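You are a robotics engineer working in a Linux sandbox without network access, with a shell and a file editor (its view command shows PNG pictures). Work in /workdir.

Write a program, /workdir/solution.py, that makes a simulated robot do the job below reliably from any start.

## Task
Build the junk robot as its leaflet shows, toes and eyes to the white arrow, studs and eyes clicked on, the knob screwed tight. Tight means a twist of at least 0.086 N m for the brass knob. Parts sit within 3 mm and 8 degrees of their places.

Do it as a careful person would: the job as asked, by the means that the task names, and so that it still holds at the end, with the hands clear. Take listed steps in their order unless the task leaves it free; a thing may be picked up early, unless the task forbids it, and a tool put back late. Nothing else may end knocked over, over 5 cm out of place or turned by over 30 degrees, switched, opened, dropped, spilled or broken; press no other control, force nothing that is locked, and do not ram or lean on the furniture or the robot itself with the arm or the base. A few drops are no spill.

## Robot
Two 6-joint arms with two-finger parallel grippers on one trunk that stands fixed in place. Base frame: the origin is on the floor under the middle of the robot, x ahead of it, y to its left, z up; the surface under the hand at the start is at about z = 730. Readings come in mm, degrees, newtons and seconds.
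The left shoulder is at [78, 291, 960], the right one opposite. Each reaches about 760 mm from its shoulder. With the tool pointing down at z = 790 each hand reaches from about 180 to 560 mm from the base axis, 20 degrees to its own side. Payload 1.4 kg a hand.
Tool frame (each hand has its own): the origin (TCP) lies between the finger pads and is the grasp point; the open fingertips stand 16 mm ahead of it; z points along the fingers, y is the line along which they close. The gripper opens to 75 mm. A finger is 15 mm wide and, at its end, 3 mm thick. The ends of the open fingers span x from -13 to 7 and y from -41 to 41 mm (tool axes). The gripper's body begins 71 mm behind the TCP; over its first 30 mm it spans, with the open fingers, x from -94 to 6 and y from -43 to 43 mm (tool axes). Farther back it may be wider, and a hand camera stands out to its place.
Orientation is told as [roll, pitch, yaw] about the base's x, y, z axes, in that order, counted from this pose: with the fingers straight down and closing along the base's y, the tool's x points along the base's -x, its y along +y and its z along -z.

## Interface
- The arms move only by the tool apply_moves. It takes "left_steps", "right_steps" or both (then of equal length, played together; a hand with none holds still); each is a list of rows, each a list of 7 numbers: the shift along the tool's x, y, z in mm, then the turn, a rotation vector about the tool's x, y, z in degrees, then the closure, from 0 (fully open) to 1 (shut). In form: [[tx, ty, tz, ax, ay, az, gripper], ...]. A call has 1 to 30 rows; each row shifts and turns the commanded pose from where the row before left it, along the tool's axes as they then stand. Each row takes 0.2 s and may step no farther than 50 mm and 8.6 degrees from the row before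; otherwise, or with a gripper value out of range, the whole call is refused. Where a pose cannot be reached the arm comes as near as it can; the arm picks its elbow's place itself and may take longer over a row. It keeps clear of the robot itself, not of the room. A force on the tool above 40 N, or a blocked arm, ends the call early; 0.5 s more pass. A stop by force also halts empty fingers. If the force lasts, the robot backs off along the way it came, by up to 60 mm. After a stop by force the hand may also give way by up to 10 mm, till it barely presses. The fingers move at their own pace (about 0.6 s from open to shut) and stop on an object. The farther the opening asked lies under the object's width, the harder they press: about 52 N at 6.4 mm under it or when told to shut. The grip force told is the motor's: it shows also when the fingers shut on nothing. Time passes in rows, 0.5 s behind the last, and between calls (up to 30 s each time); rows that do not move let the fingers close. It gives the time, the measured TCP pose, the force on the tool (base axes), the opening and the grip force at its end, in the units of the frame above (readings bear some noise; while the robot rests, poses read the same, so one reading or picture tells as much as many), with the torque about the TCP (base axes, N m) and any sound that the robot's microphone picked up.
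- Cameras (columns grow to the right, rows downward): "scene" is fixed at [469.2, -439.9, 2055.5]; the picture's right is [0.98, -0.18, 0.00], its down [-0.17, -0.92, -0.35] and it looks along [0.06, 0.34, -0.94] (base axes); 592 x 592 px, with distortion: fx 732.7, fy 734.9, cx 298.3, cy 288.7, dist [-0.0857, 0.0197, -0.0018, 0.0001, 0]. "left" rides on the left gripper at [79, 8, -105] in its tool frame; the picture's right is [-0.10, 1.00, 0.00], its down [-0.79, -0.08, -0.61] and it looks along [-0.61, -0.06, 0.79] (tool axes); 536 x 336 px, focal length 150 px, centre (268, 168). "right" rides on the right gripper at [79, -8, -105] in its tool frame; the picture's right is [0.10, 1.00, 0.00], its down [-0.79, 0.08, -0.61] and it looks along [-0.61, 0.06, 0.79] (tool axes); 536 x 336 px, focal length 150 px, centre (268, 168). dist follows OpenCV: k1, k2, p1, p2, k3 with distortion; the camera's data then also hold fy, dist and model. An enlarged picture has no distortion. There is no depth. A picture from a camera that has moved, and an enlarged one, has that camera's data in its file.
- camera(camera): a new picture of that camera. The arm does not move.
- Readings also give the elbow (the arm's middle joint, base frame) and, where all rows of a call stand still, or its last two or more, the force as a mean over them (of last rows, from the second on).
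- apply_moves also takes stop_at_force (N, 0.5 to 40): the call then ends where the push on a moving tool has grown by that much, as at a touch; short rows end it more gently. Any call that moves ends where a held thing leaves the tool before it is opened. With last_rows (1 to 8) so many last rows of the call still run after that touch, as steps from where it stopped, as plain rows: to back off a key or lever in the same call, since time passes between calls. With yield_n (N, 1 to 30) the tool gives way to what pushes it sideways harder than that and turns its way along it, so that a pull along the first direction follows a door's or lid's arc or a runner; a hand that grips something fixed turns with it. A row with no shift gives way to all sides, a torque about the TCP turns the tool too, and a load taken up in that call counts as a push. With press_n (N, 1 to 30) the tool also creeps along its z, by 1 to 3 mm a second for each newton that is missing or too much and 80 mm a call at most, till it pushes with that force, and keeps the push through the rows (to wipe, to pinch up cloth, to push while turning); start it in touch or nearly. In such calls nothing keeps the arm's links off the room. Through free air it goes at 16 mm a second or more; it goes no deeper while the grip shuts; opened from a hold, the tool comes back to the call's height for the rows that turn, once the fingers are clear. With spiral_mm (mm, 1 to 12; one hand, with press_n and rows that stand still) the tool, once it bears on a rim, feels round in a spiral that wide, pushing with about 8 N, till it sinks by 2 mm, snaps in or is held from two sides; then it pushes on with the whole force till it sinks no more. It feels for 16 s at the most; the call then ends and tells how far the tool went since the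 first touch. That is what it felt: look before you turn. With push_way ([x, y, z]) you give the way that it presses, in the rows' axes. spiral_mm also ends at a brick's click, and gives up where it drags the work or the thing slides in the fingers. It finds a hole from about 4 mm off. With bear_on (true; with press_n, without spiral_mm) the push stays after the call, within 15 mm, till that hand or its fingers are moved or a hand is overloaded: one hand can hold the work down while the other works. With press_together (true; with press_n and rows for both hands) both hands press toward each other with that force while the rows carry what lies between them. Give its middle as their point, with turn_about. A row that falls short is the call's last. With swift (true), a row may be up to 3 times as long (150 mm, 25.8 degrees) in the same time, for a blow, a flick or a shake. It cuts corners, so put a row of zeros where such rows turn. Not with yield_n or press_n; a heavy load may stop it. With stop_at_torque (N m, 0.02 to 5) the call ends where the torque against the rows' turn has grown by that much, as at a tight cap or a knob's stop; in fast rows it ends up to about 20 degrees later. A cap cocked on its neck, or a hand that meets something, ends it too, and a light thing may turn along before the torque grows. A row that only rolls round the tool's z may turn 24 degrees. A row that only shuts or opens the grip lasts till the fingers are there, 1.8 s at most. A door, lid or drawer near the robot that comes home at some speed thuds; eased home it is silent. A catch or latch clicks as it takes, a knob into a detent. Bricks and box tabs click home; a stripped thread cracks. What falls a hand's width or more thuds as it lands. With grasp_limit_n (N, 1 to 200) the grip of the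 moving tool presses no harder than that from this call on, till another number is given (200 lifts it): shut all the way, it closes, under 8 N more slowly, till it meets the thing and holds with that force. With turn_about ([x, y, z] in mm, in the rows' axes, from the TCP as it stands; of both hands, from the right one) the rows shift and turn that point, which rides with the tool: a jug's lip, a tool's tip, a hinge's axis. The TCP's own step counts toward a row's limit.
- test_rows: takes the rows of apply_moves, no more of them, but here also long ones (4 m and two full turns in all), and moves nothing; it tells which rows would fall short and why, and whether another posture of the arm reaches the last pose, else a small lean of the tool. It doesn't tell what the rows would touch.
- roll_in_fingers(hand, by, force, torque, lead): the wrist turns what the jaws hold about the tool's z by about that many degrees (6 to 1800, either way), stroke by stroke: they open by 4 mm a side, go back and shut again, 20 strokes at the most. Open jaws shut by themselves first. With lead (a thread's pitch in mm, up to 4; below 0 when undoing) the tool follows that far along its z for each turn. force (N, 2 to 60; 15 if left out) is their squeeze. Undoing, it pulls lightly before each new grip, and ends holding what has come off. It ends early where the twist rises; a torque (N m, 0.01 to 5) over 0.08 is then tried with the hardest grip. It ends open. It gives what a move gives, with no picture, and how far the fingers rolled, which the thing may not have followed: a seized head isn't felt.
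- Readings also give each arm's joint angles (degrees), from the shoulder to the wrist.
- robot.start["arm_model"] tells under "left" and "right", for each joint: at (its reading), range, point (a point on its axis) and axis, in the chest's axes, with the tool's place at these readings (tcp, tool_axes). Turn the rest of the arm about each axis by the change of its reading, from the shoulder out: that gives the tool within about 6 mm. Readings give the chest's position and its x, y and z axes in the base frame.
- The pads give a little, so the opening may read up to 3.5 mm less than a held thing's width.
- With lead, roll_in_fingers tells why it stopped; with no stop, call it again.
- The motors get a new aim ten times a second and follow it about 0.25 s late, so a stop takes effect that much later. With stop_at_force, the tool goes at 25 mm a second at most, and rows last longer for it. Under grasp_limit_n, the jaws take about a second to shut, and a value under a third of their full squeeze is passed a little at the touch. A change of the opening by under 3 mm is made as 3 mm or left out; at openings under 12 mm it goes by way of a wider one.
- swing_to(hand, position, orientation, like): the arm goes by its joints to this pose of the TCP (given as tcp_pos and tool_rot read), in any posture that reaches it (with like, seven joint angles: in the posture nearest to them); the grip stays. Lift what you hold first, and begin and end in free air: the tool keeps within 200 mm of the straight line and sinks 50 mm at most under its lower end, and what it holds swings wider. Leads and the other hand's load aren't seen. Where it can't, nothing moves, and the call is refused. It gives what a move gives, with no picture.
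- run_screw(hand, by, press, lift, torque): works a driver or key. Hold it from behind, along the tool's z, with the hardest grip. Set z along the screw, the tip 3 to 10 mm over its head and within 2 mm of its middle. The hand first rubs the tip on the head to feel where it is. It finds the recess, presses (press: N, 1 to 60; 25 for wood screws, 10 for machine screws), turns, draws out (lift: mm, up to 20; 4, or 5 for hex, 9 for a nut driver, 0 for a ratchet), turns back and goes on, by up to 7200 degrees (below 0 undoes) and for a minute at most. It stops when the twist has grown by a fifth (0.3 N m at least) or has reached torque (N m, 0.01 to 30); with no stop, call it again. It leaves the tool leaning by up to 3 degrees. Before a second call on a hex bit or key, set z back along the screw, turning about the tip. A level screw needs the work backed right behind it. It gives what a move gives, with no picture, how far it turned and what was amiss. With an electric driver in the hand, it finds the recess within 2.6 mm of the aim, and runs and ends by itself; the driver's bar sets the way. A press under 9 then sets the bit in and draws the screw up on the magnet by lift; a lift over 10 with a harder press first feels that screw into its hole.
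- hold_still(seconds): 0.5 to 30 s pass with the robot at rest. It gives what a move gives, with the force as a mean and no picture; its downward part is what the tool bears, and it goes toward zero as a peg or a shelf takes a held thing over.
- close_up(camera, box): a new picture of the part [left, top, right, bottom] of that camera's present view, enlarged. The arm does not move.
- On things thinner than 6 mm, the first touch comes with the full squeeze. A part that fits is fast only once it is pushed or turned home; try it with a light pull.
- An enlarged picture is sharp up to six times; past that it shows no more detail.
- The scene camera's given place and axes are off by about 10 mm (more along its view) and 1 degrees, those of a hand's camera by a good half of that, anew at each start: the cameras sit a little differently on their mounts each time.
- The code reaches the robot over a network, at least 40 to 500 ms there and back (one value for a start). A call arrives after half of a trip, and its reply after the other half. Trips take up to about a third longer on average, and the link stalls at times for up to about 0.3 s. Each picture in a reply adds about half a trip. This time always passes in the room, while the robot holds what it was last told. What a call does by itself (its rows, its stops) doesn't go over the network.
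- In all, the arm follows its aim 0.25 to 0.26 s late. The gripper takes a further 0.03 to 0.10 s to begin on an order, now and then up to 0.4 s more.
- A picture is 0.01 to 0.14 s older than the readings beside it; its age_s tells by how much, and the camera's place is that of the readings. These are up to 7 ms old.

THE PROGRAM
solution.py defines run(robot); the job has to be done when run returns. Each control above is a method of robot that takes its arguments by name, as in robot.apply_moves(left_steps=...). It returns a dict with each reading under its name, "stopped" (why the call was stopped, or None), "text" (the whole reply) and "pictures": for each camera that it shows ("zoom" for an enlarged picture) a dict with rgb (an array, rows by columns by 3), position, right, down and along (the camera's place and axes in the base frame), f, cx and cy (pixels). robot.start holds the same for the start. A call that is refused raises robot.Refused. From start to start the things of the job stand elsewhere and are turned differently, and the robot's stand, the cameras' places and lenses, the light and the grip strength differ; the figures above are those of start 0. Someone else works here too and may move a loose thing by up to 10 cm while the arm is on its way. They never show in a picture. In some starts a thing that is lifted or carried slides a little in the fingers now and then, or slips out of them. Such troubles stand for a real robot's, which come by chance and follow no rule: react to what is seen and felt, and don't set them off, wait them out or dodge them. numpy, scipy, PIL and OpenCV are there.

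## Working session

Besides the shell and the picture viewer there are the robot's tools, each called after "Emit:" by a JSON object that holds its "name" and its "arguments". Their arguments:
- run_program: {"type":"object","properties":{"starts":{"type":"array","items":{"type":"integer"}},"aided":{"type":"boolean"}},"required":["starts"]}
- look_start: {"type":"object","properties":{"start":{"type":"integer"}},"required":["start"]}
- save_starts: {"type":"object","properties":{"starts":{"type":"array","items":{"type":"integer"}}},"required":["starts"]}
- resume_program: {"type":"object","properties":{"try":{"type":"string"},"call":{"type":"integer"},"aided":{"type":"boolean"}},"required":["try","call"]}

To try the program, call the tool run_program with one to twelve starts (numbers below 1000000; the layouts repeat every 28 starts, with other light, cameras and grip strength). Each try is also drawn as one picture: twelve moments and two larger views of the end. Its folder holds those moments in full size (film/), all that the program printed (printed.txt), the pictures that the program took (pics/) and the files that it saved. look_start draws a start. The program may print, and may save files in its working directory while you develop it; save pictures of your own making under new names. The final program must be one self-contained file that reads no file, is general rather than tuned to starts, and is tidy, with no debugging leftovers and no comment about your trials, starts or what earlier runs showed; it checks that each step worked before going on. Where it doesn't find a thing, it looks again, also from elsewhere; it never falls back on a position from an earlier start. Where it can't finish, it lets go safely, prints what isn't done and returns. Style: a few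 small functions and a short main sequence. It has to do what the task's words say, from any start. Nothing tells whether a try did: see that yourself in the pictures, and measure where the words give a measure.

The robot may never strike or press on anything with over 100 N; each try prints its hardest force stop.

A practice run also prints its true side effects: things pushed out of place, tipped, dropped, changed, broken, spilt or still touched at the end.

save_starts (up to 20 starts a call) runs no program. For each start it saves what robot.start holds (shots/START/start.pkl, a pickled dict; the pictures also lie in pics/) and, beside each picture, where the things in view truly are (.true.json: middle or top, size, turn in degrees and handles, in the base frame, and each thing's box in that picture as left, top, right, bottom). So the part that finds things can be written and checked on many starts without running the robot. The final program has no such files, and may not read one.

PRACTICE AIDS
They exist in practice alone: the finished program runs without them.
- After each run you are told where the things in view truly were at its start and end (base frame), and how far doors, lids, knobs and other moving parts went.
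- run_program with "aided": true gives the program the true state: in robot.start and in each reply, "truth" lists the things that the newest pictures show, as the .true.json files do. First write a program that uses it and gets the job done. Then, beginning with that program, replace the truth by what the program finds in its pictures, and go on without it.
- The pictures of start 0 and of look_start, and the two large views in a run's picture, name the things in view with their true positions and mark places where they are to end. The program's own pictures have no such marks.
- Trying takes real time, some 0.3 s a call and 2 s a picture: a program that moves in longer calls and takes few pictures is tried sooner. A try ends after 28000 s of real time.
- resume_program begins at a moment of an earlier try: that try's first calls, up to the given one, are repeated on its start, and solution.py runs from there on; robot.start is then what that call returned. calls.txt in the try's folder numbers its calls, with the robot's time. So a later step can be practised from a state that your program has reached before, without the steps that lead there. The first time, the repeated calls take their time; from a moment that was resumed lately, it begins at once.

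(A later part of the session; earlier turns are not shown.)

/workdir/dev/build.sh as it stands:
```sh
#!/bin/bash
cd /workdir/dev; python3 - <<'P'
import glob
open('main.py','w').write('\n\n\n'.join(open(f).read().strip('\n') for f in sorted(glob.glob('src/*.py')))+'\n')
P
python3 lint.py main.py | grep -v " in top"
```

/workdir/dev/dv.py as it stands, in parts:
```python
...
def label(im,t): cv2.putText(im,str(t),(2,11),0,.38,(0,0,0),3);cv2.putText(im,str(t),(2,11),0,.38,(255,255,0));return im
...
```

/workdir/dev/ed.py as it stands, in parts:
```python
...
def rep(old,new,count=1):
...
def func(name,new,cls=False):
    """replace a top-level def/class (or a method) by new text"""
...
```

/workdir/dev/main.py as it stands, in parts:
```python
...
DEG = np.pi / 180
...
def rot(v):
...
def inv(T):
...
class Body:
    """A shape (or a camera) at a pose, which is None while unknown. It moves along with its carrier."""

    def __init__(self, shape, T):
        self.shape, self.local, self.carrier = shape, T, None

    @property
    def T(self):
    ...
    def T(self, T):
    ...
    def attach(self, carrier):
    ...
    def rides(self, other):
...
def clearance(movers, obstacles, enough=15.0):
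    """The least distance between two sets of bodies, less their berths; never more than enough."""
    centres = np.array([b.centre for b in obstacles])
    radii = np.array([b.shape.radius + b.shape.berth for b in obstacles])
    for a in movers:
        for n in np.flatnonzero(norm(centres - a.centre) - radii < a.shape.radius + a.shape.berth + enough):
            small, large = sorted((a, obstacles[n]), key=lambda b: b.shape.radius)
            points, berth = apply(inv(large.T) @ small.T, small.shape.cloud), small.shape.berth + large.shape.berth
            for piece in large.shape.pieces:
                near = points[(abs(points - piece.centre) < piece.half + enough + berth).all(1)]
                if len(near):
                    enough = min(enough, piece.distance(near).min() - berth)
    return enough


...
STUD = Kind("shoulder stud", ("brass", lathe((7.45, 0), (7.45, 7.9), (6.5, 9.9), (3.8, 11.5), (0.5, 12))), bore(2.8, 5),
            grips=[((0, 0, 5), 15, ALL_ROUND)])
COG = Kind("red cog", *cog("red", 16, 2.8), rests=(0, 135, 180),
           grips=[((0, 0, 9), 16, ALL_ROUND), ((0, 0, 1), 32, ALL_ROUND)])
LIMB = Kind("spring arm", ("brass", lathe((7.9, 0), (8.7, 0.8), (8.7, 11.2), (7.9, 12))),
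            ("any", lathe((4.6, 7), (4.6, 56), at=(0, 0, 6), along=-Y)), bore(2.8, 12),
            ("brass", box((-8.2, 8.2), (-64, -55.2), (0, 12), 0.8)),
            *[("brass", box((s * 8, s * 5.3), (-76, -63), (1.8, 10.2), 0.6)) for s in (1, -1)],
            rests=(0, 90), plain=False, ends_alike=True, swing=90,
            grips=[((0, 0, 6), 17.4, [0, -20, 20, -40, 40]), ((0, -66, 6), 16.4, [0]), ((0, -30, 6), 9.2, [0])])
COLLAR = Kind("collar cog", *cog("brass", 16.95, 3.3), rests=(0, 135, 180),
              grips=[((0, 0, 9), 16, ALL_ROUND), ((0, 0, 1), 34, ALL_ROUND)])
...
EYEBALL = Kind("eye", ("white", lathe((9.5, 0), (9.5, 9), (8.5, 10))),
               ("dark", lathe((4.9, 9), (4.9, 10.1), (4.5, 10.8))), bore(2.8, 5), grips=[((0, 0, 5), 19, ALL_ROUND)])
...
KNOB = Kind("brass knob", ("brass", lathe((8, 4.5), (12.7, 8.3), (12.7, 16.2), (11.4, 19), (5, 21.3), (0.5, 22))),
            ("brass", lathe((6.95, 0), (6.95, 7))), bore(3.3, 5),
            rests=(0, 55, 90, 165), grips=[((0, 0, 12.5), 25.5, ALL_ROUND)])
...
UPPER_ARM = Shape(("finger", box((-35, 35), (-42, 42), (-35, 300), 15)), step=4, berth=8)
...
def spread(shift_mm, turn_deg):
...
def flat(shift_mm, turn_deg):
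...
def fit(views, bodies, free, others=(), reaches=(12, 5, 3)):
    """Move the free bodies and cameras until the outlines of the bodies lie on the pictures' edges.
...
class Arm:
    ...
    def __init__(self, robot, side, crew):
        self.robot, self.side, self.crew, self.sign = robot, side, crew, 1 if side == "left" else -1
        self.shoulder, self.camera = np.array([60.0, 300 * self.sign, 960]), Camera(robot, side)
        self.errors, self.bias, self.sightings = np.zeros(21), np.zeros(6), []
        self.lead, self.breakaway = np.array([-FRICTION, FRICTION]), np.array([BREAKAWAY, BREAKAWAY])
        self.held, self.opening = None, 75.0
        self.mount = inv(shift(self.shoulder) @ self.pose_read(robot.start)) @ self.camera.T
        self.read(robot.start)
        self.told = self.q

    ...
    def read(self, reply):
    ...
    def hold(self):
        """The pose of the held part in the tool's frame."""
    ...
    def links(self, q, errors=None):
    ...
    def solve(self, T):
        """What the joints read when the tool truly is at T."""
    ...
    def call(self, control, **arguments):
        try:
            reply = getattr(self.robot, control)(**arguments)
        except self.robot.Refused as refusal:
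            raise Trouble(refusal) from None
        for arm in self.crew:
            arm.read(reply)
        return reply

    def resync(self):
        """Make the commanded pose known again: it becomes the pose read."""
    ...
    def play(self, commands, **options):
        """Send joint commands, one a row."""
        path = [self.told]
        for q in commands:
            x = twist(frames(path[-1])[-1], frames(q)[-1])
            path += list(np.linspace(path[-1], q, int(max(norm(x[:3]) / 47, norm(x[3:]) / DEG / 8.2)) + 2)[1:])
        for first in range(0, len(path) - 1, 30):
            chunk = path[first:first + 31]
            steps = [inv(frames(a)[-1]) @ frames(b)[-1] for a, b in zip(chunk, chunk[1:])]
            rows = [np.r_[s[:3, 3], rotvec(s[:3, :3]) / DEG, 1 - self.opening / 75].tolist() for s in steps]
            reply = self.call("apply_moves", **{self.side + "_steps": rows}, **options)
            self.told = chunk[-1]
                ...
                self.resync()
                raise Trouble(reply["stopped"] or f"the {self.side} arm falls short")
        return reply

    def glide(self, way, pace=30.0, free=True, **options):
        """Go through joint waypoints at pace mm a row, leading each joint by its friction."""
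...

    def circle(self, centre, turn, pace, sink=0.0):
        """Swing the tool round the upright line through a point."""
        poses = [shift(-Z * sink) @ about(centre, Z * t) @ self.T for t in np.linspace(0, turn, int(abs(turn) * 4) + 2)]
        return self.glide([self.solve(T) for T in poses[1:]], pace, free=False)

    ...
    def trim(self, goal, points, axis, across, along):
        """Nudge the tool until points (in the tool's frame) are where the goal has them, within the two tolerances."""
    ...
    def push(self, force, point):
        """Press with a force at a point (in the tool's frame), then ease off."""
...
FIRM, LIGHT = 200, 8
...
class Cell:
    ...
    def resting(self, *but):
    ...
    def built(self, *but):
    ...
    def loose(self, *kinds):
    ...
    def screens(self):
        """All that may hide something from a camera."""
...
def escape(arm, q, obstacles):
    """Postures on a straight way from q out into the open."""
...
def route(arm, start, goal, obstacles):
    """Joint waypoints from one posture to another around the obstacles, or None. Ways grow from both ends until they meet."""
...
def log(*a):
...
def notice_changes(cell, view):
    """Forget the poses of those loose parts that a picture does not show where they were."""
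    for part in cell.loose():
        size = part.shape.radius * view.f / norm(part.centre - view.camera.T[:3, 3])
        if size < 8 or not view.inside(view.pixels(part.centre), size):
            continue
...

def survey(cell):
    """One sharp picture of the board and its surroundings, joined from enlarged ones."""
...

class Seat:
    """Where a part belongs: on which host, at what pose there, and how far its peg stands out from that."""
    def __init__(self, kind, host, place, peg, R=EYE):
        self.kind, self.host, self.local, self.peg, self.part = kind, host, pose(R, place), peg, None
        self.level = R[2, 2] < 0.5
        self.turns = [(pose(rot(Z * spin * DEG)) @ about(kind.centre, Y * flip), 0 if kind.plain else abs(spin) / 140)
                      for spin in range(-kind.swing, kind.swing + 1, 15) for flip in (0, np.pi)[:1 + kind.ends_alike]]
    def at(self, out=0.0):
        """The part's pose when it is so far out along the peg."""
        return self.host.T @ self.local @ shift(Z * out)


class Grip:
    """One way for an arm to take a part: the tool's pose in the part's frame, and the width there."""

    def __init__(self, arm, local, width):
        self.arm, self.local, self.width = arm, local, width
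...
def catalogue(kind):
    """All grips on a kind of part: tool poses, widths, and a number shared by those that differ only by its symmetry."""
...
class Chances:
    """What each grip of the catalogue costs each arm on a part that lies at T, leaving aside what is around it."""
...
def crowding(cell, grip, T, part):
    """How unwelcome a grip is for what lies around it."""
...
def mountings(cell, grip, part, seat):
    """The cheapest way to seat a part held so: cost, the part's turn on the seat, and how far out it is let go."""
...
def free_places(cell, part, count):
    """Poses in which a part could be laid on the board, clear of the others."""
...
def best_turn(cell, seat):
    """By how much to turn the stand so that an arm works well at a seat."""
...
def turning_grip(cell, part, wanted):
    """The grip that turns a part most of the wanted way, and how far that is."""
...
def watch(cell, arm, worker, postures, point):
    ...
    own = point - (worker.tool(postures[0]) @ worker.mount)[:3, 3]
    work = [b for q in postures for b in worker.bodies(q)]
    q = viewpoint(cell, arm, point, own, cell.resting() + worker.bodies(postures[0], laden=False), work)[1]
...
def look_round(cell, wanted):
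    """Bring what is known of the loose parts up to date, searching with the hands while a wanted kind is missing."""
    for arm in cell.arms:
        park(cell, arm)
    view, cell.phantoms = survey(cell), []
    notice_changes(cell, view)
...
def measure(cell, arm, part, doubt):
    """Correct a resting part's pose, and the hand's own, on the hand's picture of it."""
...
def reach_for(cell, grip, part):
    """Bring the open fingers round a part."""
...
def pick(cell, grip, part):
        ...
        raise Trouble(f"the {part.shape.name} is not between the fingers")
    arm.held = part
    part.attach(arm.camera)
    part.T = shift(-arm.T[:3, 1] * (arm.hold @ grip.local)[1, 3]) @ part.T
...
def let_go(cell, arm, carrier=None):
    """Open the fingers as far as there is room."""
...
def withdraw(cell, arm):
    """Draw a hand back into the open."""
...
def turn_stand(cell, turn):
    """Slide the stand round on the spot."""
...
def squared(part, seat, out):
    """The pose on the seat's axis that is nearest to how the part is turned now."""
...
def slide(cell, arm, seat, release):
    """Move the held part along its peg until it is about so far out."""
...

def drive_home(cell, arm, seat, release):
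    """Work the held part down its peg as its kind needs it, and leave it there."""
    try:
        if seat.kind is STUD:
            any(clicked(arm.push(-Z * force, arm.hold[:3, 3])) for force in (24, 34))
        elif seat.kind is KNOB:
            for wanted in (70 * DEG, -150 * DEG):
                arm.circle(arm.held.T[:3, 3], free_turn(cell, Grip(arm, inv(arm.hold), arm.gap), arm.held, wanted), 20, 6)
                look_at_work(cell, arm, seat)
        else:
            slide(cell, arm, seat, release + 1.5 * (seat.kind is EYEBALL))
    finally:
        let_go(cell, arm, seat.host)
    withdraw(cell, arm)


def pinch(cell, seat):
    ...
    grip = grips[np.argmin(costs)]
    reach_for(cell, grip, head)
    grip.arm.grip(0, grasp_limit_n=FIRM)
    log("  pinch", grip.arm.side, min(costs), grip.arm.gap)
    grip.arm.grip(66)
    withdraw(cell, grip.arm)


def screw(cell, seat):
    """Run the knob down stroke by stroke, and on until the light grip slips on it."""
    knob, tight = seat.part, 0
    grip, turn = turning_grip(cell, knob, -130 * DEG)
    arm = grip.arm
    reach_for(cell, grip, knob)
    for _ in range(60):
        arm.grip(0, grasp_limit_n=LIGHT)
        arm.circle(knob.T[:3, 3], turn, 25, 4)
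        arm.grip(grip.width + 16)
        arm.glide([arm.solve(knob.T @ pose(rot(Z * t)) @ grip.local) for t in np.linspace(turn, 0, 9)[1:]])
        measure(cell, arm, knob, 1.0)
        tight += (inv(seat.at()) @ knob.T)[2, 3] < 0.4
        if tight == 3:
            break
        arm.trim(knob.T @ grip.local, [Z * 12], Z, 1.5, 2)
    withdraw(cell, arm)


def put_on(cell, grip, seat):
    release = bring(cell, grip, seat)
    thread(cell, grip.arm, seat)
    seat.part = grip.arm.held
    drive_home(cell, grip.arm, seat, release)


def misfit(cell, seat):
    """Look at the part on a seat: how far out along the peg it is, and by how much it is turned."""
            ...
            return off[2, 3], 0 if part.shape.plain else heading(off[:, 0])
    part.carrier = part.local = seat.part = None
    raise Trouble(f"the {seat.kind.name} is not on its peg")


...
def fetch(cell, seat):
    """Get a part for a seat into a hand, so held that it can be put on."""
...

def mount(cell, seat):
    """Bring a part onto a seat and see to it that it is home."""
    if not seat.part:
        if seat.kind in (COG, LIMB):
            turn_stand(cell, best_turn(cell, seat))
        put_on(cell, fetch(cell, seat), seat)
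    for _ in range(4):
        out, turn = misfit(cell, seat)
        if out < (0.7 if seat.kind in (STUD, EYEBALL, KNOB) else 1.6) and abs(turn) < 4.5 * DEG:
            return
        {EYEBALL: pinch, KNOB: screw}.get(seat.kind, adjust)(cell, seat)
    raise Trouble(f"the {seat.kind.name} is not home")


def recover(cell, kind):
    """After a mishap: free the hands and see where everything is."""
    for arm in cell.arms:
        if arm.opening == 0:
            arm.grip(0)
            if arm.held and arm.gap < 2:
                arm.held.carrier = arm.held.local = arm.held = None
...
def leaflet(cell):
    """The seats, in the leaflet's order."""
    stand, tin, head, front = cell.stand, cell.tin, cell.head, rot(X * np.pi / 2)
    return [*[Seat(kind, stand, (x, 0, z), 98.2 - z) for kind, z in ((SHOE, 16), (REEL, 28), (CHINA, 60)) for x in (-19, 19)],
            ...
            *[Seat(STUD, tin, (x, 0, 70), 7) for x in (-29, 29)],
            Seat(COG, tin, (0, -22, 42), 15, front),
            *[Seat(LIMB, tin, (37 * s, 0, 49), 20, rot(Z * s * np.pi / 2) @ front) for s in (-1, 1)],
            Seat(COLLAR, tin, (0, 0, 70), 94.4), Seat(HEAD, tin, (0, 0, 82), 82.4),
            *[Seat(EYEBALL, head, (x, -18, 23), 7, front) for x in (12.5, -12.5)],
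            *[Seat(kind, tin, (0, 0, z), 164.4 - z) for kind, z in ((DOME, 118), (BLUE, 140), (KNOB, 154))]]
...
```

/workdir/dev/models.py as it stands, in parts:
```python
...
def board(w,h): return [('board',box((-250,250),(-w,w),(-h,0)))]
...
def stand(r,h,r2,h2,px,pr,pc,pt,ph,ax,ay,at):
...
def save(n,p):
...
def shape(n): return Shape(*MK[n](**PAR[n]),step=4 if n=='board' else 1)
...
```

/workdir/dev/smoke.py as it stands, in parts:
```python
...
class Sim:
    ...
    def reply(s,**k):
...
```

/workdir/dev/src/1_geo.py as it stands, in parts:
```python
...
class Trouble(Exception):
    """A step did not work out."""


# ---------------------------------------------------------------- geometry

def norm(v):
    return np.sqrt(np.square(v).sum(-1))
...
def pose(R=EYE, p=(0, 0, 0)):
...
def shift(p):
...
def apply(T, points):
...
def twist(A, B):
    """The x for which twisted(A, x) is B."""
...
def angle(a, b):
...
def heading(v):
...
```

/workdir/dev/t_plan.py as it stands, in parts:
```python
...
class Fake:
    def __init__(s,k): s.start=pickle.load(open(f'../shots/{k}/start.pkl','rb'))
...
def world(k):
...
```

```bash
cd /workdir/dev
cat > e_.py <<'E'
from ed import *
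rep('''    """A step did not work out."""
''','''    """A step did not work out."""


class Blocked(Trouble):
    """An arm cannot go where it should."""
''')
rep('''    def __init__(self, shape, T):
        self.shape, self.local, self.carrier = shape, T, None
''','''    def __init__(self, shape, T, berth=0.0):
        self.shape, self.local, self.carrier = shape, T, None
        self.berth = berth + (shape.berth if shape else 0)
''')
rep("b.shape.radius + b.shape.berth for","b.shape.radius + b.berth for")
rep("a.shape.radius + a.shape.berth + enough","a.shape.radius + a.berth + enough")
rep("small.shape.berth + large.shape.berth","small.berth + large.berth")
func('whole','''
    def whole(self, q=None, laden=True):
        """All of the arm, with the berth that the other arm has to give it."""
        upper = Body(UPPER_ARM, self.links(self.q if q is None else q)[1])
        return [Body(b.shape, b.T, 18) for b in self.bodies(q, laden=laden) + [upper]]
''',cls=True)
rep("self.held, self.opening = None, 75.0","self.held, self.opening, self.clicks = None, 75.0, 0")
rep('''            arm.read(reply)
        return reply
''','''            arm.read(reply)
        self.clicks += any(sound in str(reply.get("heard")) for sound in ("snap", "click"))
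        return reply
''')
rep('''raise Trouble(reply["stopped"] or f"the {self.side} arm falls short")''','''raise Trouble(reply["stopped"]) if reply["stopped"] else Blocked(f"the {self.side} arm falls short")''')
func('travel','''
def move(cell, arm, goal):
    """Take an arm to a posture, round all that is in its way."""
    other, way = cell.other(arm).whole(), None
    obstacles = cell.fixed + cell.resting() + other
    if clearance(arm.whole(goal), other) > -15:
        out, home = escape(arm, arm.q, obstacles), escape(arm, goal, obstacles)[::-1]
        way = route(arm, out[-1], home[0], obstacles)
    if way is None:
        raise Blocked(f"no free way for the {arm.side} arm")
    arm.bias = arm.bias * np.exp(-(norm(goal - arm.q) / 0.5) ** 2)
    for leg, pace in ((out[1:], 10), (way, 25 if arm.held else 33), (home[1:], 10)):
        if leg:
            arm.glide(leg, pace)


def travel(cell, arm, goal):
    """Take an arm to a posture; the other arm makes room where it has to."""
    try:
        if goal is not arm.q:
            move(cell, arm, goal)
    except Blocked:
        move(cell, cell.other(arm), folded(cell, cell.other(arm)))
        move(cell, arm, goal)


def folded(cell, arm):
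    """The posture in which an arm is at its side, out of the scene camera's view of the board."""
    postures = [np.array([swing * arm.sign, -25, 25, 70, 0, 0]) * DEG for swing in range(75, 0, -15)]
    return next((q for q in postures if clearance(arm.bodies(q), cell.fixed) > 10), postures[-1])
''')
func('park','''
def park(cell, *arms):
    for arm in arms or cell.arms:
        if abs(folded(cell, arm) - arm.q).max() > 3 * DEG:
            travel(cell, arm, folded(cell, arm))
''')
rep('''    for arm in cell.arms:
        park(cell, arm)
    view, cell.phantoms''','''    park(cell)
    view, cell.phantoms''')
rep("work = [b for q in postures for b in worker.bodies(q)]","work = [b for q in postures for b in worker.whole(q)]")
rep('''def survey(cell):''','''def notice_turning(cell, view):
    """Correct the poses of the stand and of the head on it where a picture clearly shows them otherwise."""
    for part, doubt in ((cell.stand, flat(3, 8)), (cell.head, flat(0.01, 20))):
        bodies = [p for p in cell.built() if p.rides(part)]
        if bodies and cell.tin.rides(cell.stand):
            start, scores = part.T, []
            for free, reaches in ((flat(0.5, 0.3), (4, 3)), (doubt, (25, 8, 4, 3))):
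                part.T = start
                scores.append(fit([view], bodies, {part: free}, cell.screens(), reaches).sum())
            if scores[1] < 1.2 * scores[0] + 0.15:
                part.T = start
            else:
                log("turned", part.shape.name, np.array(scores), twist(start, part.T) / spread(1, 1))


def survey(cell):''')
rep('''    """Forget the poses of those loose parts that a picture does not show where they were."""
''','''    """Forget the poses of those loose parts that a picture does not show where they were."""
    notice_turning(cell, view)
''')
rep('''        self.kind, self.host, self.local, self.peg, self.part = kind, host, pose(R, place), peg, None
        self.level = R[2, 2] < 0.5
''','''        self.kind, self.host, self.local, self.peg = kind, host, pose(R, place), peg
        self.level, self.part, self.fast = R[2, 2] < 0.5, None, False
''')
rep('''        return self.host.T @ self.local @ shift(Z * out)
''','''        return self.host.T @ self.local @ shift(Z * out)

    def lose(self):
        """Give up the part as not being on the peg after all."""
        self.part.carrier = self.part.local = self.part = None
        raise Trouble(f"the {self.kind.name} is not on its peg")
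''')
rep('''    part.carrier = part.local = seat.part = None
    raise Trouble(f"the {seat.kind.name} is not on its peg")
''','''    return seat.lose()
''')
func('clicked','')
func('drive_home','''
def drive_home(cell, arm, seat, release):
    """Work the held part down its peg as its kind needs it, and leave it there."""
    try:
        if seat.kind is STUD:
            for force in (24, 34):
                if not arm.clicks:
                    arm.push(-Z * force, arm.hold[:3, 3])
        else:
            slide(cell, arm, seat, release + {EYEBALL: 1.5, KNOB: 2.5}.get(seat.kind, 0))
    finally:
        seat.fast = seat.kind in (STUD, EYEBALL) and arm.clicks > 0
        let_go(cell, arm, seat.host)
    withdraw(cell, arm)
''')
rep('''    arm.held = part
    part.attach(arm.camera)''','''    arm.held, arm.clicks = part, 0
    part.attach(arm.camera)''')
rep('''    log("  pinch", grip.arm.side, min(costs), grip.arm.gap)
    grip.arm.grip(66)
    withdraw(cell, grip.arm)
''','''    log("  pinch", grip.arm.side, min(costs), grip.arm.gap)
    seat.fast = grip.arm.clicks > clicks or abs(grip.arm.gap - 45.3) < 0.6
    grip.arm.grip(66)
    withdraw(cell, grip.arm)
''')
rep('''    reach_for(cell, grip, head)
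''','''    reach_for(cell, grip, head)
    clicks = grip.arm.clicks
''')
func('screw','''
def screw(cell, seat):
    """Run the knob down stroke by stroke, and on until the light grip slips on it."""
    knob, tight = seat.part, 0
    grip, turn = turning_grip(cell, knob, -130 * DEG)
    arm = grip.arm
    reach_for(cell, grip, knob)
    for n in range(int(20 * np.pi / abs(turn))):
        arm.grip(0, grasp_limit_n=LIGHT)
        try:
            arm.circle(knob.T[:3, 3], turn, 32, 3, stop_at_torque=[0.1, 0.1, 0.1, 0.15, 0.2][tight])
        except Trouble as trouble:
            log("  stop", tight, trouble)
        arm.grip(grip.width + 16)
        done = heading((inv(knob.T) @ arm.T @ inv(grip.local))[:, 0])
        arm.glide([arm.solve(knob.T @ pose(rot(Z * t)) @ grip.local) for t in np.linspace(done, 0, 6)[1:]], 38)
        measure(cell, arm, knob, 1.0)
        log("  stroke", n, done / DEG, (inv(seat.at()) @ knob.T)[2, 3])
        tight += (inv(seat.at()) @ knob.T)[2, 3] < 0.9
        seat.fast = tight == 5
        if seat.fast:
            break
        arm.trim(knob.T @ grip.local, [Z * 12], Z, 2, 2.5)
    withdraw(cell, arm)
''')
rep("def circle(self, centre, turn, pace, sink=0.0):","def circle(self, centre, turn, pace, sink=0.0, **options):")
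rep("for T in poses[1:]], pace, free=False)","for T in poses[1:]], pace, False, **options)")
rep("int(abs(turn) * 4) + 2)]","int(abs(turn) * 4) + 2)]")
func('mount','''
def mount(cell, seat):
    """Bring a part onto a seat and see to it that it is home."""
    finish = {EYEBALL: pinch, KNOB: screw}.get(seat.kind, adjust)
    if not seat.part:
        if seat.kind in (COG, LIMB, COLLAR):
            turn_stand(cell, best_turn(cell, Seat(EYEBALL, cell.tin, (0, -18, 105), 7, FRONT) if seat.kind is COLLAR else seat))
        put_on(cell, fetch(cell, seat), seat)
        if finish is not adjust and not seat.fast:
            finish(cell, seat)
    for _ in range(4):
        if seat.fast:
            seat.part.T = squared(seat.part, seat, 0)
            return
        out, turn = misfit(cell, seat)
        if seat.kind not in (STUD, EYEBALL, KNOB) and out < 1.6 and abs(turn) < 4.5 * DEG:
            return
        finish(cell, seat)
    raise Trouble(f"the {seat.kind.name} is not home")
''')
rep("stand, tin, head, front = cell.stand, cell.tin, cell.head, rot(X * np.pi / 2)","stand, tin, head = cell.stand, cell.tin, cell.head")
rep("15, front)","15, FRONT)");rep("@ front)","@ FRONT)");rep("7, front)","7, FRONT)")
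rep('''class Seat:''','''FRONT = rot(X * np.pi / 2)


class Seat:''')
E
python3 e_.py; ./build.sh; (timeout 550 python3 t_plan.py "range(0,7)" > ../tmp/p1.txt 2>&1 &) ; timeout 550 python3 t_plan.py "range(7,14)" > ../tmp/p2.txt 2>&1; sleep 20; cat ../tmp/p1.txt ../tmp/p2.txt
```

```text
SHADOW next_move {'move'}
start 0: shoe[r30 0.5] shoe[l0][r38 0.6] reel[l23 0.2] reel[r38 0.4] bead[l-157 0.5] bead[l30 0.5] tin[l-30 1.5] stud[l23 0.5] stud[r38 0.9] cog[l30 0.6] arm[r38 1.1] arm(r85)(r25)(r25)(r26)(r25)FAIL cog[l38 0.4] tin[r53 1.1] eye[l30 1.0] eye[l38 1.1] dome[l38 0.7] bead[l38 0.6] knob[r45 0.6] cpu 49
start 1: shoe[l23 0.4] shoe[l15][l-8 0.7] reel[l8 0.2] reel[l15 0.2] bead[l8 0.2] bead[l23 0.4] tin[l30 0.8] stud[l15 0.4] stud[r38 0.8] cog[l23 0.7] arm[r38][r45 1.9] arm[r45][r45 1.9] cog[l30 0.3] tin[r45 0.7] eye[l23 0.9] eye[l45 1.3] dome[l23 0.5] bead[l53 0.6] knob[l38 0.4] cpu 41
start 2: shoe[l23 0.4] shoe[r8][l-8 0.8] reel[l8 0.2] reel[r30 0.3] bead[l8 0.2] bead[l8 0.2] tin[l23 0.3] stud[l15 0.5] stud[l-15 0.9] cog[l23 0.6] arm[r45][r-8][r53 1.7] arm(r25)[r45][r45 1.8] cog[l23 0.2] tin[r45 0.6] eye[l23 1.0] eye[l38 1.3] dome[l23 0.5] bead[l23 0.3] knob[l23 0.2] cpu 42
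start 3: shoe[l23 0.5] shoe[r45 0.8] reel[l15 0.2] reel[l23 0.2] bead[l8 0.2] bead[r45 0.8] tin[l23 0.2] stud[l15 0.5] studFAIL no drag cog[l23 0.7] arm[r38][r53 2.0] arm(r81)[l53][r45 1.8] cog[l30 0.2] tin[l53 1.2] eye[l23 1.1] eyeFAIL no grip turns the iron stand dome[l23 0.5] bead[l30 0.4] knob[l30 0.3] cpu 46
start 4: shoe[l8 0.9] shoe[l23 1.6] reel[l8 0.2] reel[l8 0.2] bead[l8 0.2] bead[l30 0.5] tin[l15 0.3] stud[l-30 1.0] stud[l45 1.0] cog<l30>[r45 1.2] arm[l23][l53 2.4] arm[r45][l38 1.5] cog[l23 0.2] tin[l45 0.7] eye[r-23 1.2] eye<l23>FAIL no grip turns the iron stand dome[l23 0.5] bead[l23 0.5] knob[l23 0.2] cpu 42
start 5: shoe[l23 0.9] shoe[l0 1.1] reel[l8 0.2] reel[l15 0.2] bead[r30 0.5] bead[l127 1.4] tin[l23 0.3] stud[l15 0.4] stud[l8 0.7] cog<l-30>[l30 0.5] arm[r53 1.0] arm[r45 2.3] cog[r38 0.5] tin[l30 0.6] eye[l30 0.9] eye[l38 1.1] dome[l23 0.5] bead[l23 0.3] knob[l23 0.3] cpu 37
start 6: shoe[l23 0.5] shoe[l38 1.3] reel[l15 0.2] reel[l53 1.1] bead[l15 0.3] bead[l15 0.3] tin[l23 0.4] stud[l38 1.0] stud[r53 1.2] cog[l-23 1.2] arm<l-110>(l35)(r30)(l28)(r26)[l45]FAIL arm<l80>(l78)[l53][r38 2.2] cog[l30 0.3] tinFAIL no drag eye[l45 1.2] eyeFAIL no grip turns the iron stand dome[l30 0.5] bead[l30 0.5] knob[l30 0.3] cpu 47
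start 7: shoe[l15 1.0] shoe(l26)FAIL no drag reel[l8 0.2] reel[r30 0.3] bead[l8 0.2] bead[l8 0.2] tin[l23 0.3] stud[l15 0.4] stud[l45 1.5] cog[l23 0.6] arm[r45 2.3] arm[r45][r45 1.4] cog[l23 0.2] tin[r45 0.7] eye[r45][l23 0.9] eye[r45][l30 1.1] dome[l23 0.6] bead[l30 0.5] knob[l38 0.6] cpu 50
start 8: shoe[r38 1.0] shoe[r0][l-8 0.7] reel[l8 0.2] reel[l23 0.2] bead[r30 0.5] bead[l-60 2.0] tin[l23 0.2] stud[l15 0.4] stud[l-30 1.0] cog[l23 0.5] arm[r45 1.6] arm(r67)(r25)(r26)(r26)(r25)FAIL cog[l23 0.2] tin[r45 0.7] eye[l23 0.9] eye[l-30 1.2] dome[l23 0.5] bead[l23 0.4] knob[l23 0.3] cpu 47
start 9: shoe[r0][l23 0.5] shoe[r-38][l38 0.8] reel[l8 0.2] reel[l127 1.1] bead[l8 0.2] bead[l8 0.2] tin[l23 0.3] stud[l15 0.4] stud[r38 0.8] cog[l23 0.7] arm[r15][r53 1.6] arm[r45 1.8] cog[l23 0.2] tin[r45 0.8] eye[l23 0.9] eye[l30 1.1] dome[l23 0.5] bead[l23 0.4] knob[r45 0.6] cpu 45
start 10: shoe[r30 0.6] shoe[l-38 1.4] reel[l8 0.2] reel[l23 0.2] bead[l8 0.2] bead[r30 1.2] tin[l23 0.2] stud[l15 0.4] stud[r38 0.8] cog[l23 0.5] arm[r45][l0][r53 1.5] arm(r32)(r25)(r25)(r26)(r26)FAIL cog[l23 0.2] tin[r45 0.7] eye[l38 1.1] eye[l45 1.3] dome[l23 0.5] bead[l23 0.4] knob[l23 0.4] cpu 49
start 11: shoe[r23][l23 0.5] shoe[r-45][r38 0.7] reel[l8 0.2] reel[l15 0.2] bead[l0 0.2] bead[r30 0.5] tin[l23 0.7] stud[l15 0.4] stud[r38 0.8] cog[l23 0.5] arm[r45][l-23 3.3] arm[r45 3.6] cog[l23 0.3] tin[l23 0.6] eye[l23 1.0] eyeFAIL no drag dome[l23 0.7] bead[l-30 0.8] knob[l23 0.2] cpu 52
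start 12: shoe[l8 0.9] shoe[l8 1.0] reel[l8 0.2] reel[l38 0.5] bead[l8 0.2] bead[l30 0.5] tin[l23 0.3] stud[l23 0.6] stud[l8 0.7] cog<r-20>[r38 0.7] arm[l53 1.7] arm(r73)(r25)(r25)(r25)(l25)FAIL cog[l23 0.2] tin[r45][l30 0.4] eye[r38 1.1] eye[l0][r30 1.0] dome[l23 0.5] bead[l23 0.5] knob[l23 0.2] cpu 42
start 13: shoe[l23 0.5] shoe[l38 0.9] reel[l8 0.2] reel[l8 0.2] bead[l0 0.2] bead[l38 0.7] tin[l15 0.3] stud[l0 0.4] stud[l-8 1.1] cog[l23 0.7] armFAIL no drag arm(l25)(l25)(r28)(l26)FAIL no drag cog[l38 0.5] tin[l23 0.7] eye[l23 1.2] eyeFAIL no grip turns the iron stand dome[l23 0.5] bead[l23 0.9] knob[l30 0.3] cpu 48
```

```bash
cd /workdir/dev; cat > topv.py <<'E'
from lab import *
RGB={n:tuple(float(x) for x in np.clip(np.exp(np.array([c[0],0,c[1]])-(c[0]+c[1])/3+np.clip((c[3]+c[4])/2,-1.5,1))*140-12,0,255)) for n,c in COLOURS.items()}
def top(cell,title='',s=.5,extra=()):
    im=np.full((int(760*s),int(720*s),3),235,np.uint8);P=lambda p:np.rint(np.c_[p[:,0]-110,480-p[:,1]]*s).astype(np.int32)
    cv2.fillConvexPoly(im,cv2.convexHull(P(apply(cell.board.T,BOARD.corners))),(200,200,205))
    for a in cell.arms:
        for r in (600,675): cv2.circle(im,tuple(map(int,P(a.shoulder[None])[0])),int(r*s),(120,120,255) if r==600 else (255,120,120))
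    pcs=[(apply(b.T,p.corners),p.colour) for b in [q for q in cell.parts if q.T is not None]+list(extra) for p in b.shape.pieces]
    for c,col in sorted(pcs,key=lambda t:t[0][:,2].max()): cv2.fillConvexPoly(im,cv2.convexHull(P(c)),RGB[col])
    return label(im,title)
def sheet(ims,out,cols):
    ims=ims+[0*ims[0]]*(-len(ims)%cols);Image.fromarray(np.vstack([np.hstack(ims[i:i+cols]) for i in range(0,len(ims),cols)])).save(out)
E
cat > t_.py <<'E'
from t_plan import *
from topv import top,sheet
sheet([top(world(k),k,.42) for k in range(14)],'/workdir/tmp/m.png',5)
E
python3 t_.py
```

```text
(no output)
```

View /workdir/tmp/m.png

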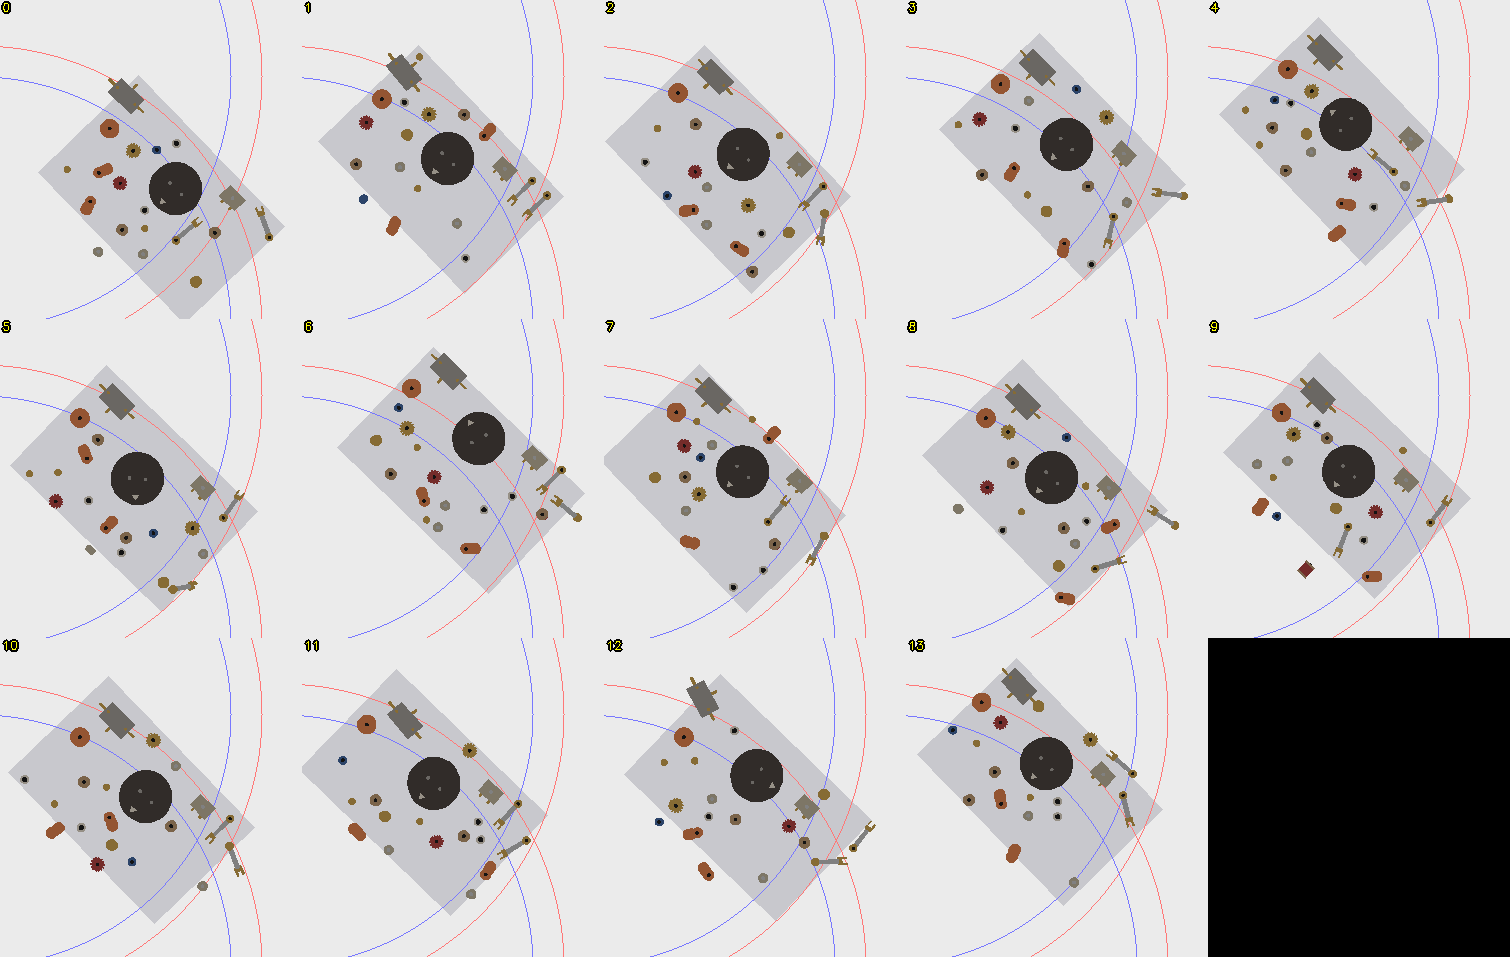

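```bash
cd /workdir/dev; cat > t_.py <<'E'
from t_plan import *
for k in (1,6,11):
  cell=world(k);seats=leaflet(cell);print('start',k,cell.stand.T[:3,3])
  for s in seats[:9]: s.part=p=cell.loose(s.kind)[0];p.T=s.at();p.attach(s.host)
  s=seats[10];tools,widths,sorts=catalogue(LIMB)
  us=[n for n in range(len(tools)) if tools[n,2,2]<-.65 and widths[n]==widths[0]]
  for az in range(60,320,20):
    cell.stand.T=pose(rot(Z*(az-180)*DEG),cell.stand.T[:3,3]);out=f'peg az {az}: '
    for arm in cell.arms:
        r=[(mountings(cell,Grip(arm,tools[n],widths[n]),None,s),n) for n in us[::2]];r=[(m[0],m[1],n) for m,n in r if m[0]<9];r.sort(key=lambda t:t[0])
        out+=f'{arm.side[0]} n={len(r):2} '+(f'best {r[0][0]:.2f} spin {heading(r[0][1][:,1])/DEG-90:4.0f} med {r[len(r)//2][0]:.1f} | ' if r else ' '*28+'| ')
    print(out)
E
python3 t_.py
```

```text
start 1 [456. 103. 742.]
peg az 60: l n= 0                             | r n= 0                             | 
peg az 80: l n= 0                             | r n= 0                             | 
peg az 100: l n= 0                             | r n= 0                             | 
peg az 120: l n= 0                             | r n= 0                             | 
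peg az 140: l n= 0                             | r n= 0                             | 
peg az 160: l n= 0                             | r n= 0                             | 
peg az 180: l n= 0                             | r n= 0                             | 
peg az 200: l n= 0                             | r n= 0                             | 
peg az 220: l n= 0                             | r n= 0                             | 
peg az 240: l n= 0                             | r n= 0                             | 
peg az 260: l n= 0                             | r n= 3 best 2.52 spin   90 med 2.7 | 
peg az 280: l n= 0                             | r n= 3 best 1.58 spin  -90 med 1.7 | 
peg az 300: l n= 0                             | r n= 0                             | 
start 6 [530. 196. 742.]
peg az 60: l n= 0                             | r n= 0                             | 
peg az 80: l n= 0                             | r n= 0                             | 
peg az 100: l n= 0                             | r n= 0                             | 
peg az 120: l n= 0                             | r n= 0                             | 
peg az 140: l n= 1 best 3.04 spin  -90 med 3.0 | r n= 0                             | 
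peg az 160: l n= 0                             | r n= 1 best 2.08 spin   90 med 2.1 | 
peg az 180: l n= 0                             | r n= 3 best 1.19 spin    0 med 1.2 | 
peg az 200: l n= 1 best 3.45 spin   90 med 3.5 | r n= 5 best 2.31 spin    0 med 3.0 | 
peg az 220: l n= 0                             | r n= 4 best 4.04 spin    0 med 4.6 | 
peg az 240: l n= 0                             | r n= 5 best 3.45 spin    0 med 4.0 | 
peg az 260: l n= 0                             | r n= 5 best 1.82 spin    0 med 2.2 | 
peg az 280: l n= 0                             | r n= 5 best 1.15 spin    0 med 1.4 | 
peg az 300: l n= 0                             | r n= 1 best 1.64 spin  -60 med 1.6 | 
start 11 [423. 135. 742.]
peg az 60: l n= 0                             | r n= 0                             | 
peg az 80: l n= 0                             | r n= 0                             | 
peg az 100: l n= 0                             | r n= 0                             | 
peg az 120: l n= 0                             | r n= 0                             | 
peg az 140: l n= 0                             | r n= 0                             | 
peg az 160: l n= 0                             | r n= 0                             | 
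peg az 180: l n= 0                             | r n= 0                             | 
peg az 200: l n= 0                             | r n= 0                             | 
peg az 220: l n= 0                             | r n= 0                             | 
peg az 240: l n= 0                             | r n= 0                             | 
peg az 260: l n= 0                             | r n= 1 best 2.92 spin   90 med 2.9 | 
peg az 280: l n= 0                             | r n= 3 best 1.32 spin    0 med 1.3 | 
peg az 300: l n= 0                             | r n= 1 best 1.97 spin  -75 med 2.0 | 
```

```bash
cd /workdir/dev; cat > t_.py <<'E'
from t_plan import *
for k in eval(sys.argv[1]):
  cell=world(k);seats=leaflet(cell);print('start',k,cell.stand.T[:3,3])
  for s in seats[:9]: s.part=p=cell.loose(s.kind)[0];p.T=s.at();p.attach(s.host)
  s=seats[10];tools,widths,sorts=catalogue(LIMB);part=cell.loose(LIMB)[0]
  ch=[Chances(cell,LIMB,T) for T in free_places(cell,part,250)];C=np.array([c.costs for c in ch]);ok=[]
  for n in np.flatnonzero(np.isfinite(C).any(0)):
      if any(np.isfinite(C[i,n]) and crowding(cell,ch[i].grip(n),ch[i].T,part)<9 for i in np.argsort(C[:,n])[:8]): ok.append(n)
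  print('pickable',len(ok),sorted({int(round(angle(tools[n%len(tools)][:3,2],-Z)/DEG)) for n in ok}))
  for az in range(0,360,20):
    cell.stand.T=pose(rot(Z*(az-180)*DEG),cell.stand.T[:3,3]);out=f'az {az:3}: ';tot=0
    for a,arm in enumerate(cell.arms):
        r=[(mountings(cell,Grip(arm,tools[n%len(tools)],widths[n%len(tools)]),part,s),n%len(tools)) for n in ok if n//len(tools)==a];r=[(m[0],m[1],n) for m,n in r if m[0]<9];r.sort(key=lambda t:t[0]);tot+=len(r)
        out+=f'{arm.side[0]} n={len(r):2} '+(f'best {r[0][0]:.2f} spin {heading(r[0][1][:,1])/DEG-90:4.0f} w {widths[r[0][2]]:4.1f} lean {angle(tools[r[0][2]][:3,2],-Z)/DEG:.0f} min {min(angle(tools[t[2]][:3,2],-Z) for t in r)/DEG:2.0f} | ' if r else '| ')
    if tot: print(out)
E
(python3 t_.py [1] > ../tmp/p1.txt &); python3 t_.py [11]; sleep 8; cat ../tmp/p1.txt
```

```text
start 11 [423. 135. 742.]
pickable 404 [0, 8, 15, 23, 30, 38, 45, 53, 142, 150, 157, 165, 172, 180]
az 120: l n= 1 best 2.39 spin    0 w  9.2 lean 15 min 15 | r n= 0 | 
az 160: l n= 0 | r n= 5 best 0.65 spin    0 w 17.4 lean 53 min 30 | 
az 180: l n= 0 | r n= 2 best 4.60 spin   15 w 16.4 lean 150 min 38 | 
az 200: l n= 4 best 4.60 spin    0 w 16.4 lean 150 min 30 | r n= 0 | 
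az 220: l n= 9 best 3.73 spin    0 w 16.4 lean 142 min 23 | r n= 0 | 
az 240: l n= 7 best 2.09 spin   75 w  9.2 lean 142 min 30 | r n= 2 best 4.31 spin    0 w  9.2 lean 15 min 15 | 
az 260: l n= 2 best 2.62 spin   75 w  9.2 lean 45 min 45 | r n= 9 best 2.75 spin    0 w  9.2 lean 15 min  0 | 
az 280: l n= 0 | r n=34 best 1.32 spin    0 w 17.4 lean 180 min  0 | 
az 300: l n= 0 | r n=31 best 0.76 spin   15 w 17.4 lean 53 min 15 | 
az 320: l n= 0 | r n=12 best 0.94 spin   45 w 17.4 lean 53 min 38 | 
start 1 [456. 103. 742.]
pickable 408 [0, 8, 15, 23, 30, 38, 45, 53, 142, 150, 157, 165, 172, 180]
az 100: l n= 1 best 4.49 spin    0 w 16.4 lean 38 min 38 | r n= 0 | 
az 120: l n= 1 best 2.47 spin    0 w  9.2 lean 15 min 15 | r n= 0 | 
az 140: l n= 0 | r n= 7 best 0.71 spin  -15 w 17.4 lean 53 min 45 | 
az 160: l n= 0 | r n=11 best 0.77 spin    0 w 17.4 lean 53 min 15 | 
az 180: l n= 0 | r n= 3 best 4.64 spin    0 w 16.4 lean 150 min 30 | 
az 200: l n= 6 best 2.25 spin  -15 w  9.2 lean 15 min 15 | r n= 0 | 
az 220: l n=13 best 3.72 spin    0 w 16.4 lean 142 min 23 | r n= 0 | 
az 240: l n= 8 best 1.76 spin   75 w  9.2 lean 45 min 30 | r n= 2 best 3.93 spin    0 w  9.2 lean 15 min 15 | 
az 260: l n= 1 best 2.67 spin   75 w  9.2 lean 45 min 45 | r n=23 best 2.46 spin    0 w  9.2 lean 15 min  0 | 
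az 280: l n= 0 | r n=41 best 1.46 spin   30 w 17.4 lean 53 min  0 | 
az 300: l n= 0 | r n=28 best 0.60 spin    0 w 17.4 lean 53 min 23 | 
az 320: l n= 0 | r n= 8 best 1.02 spin   30 w 17.4 lean 53 min 45 | 
```

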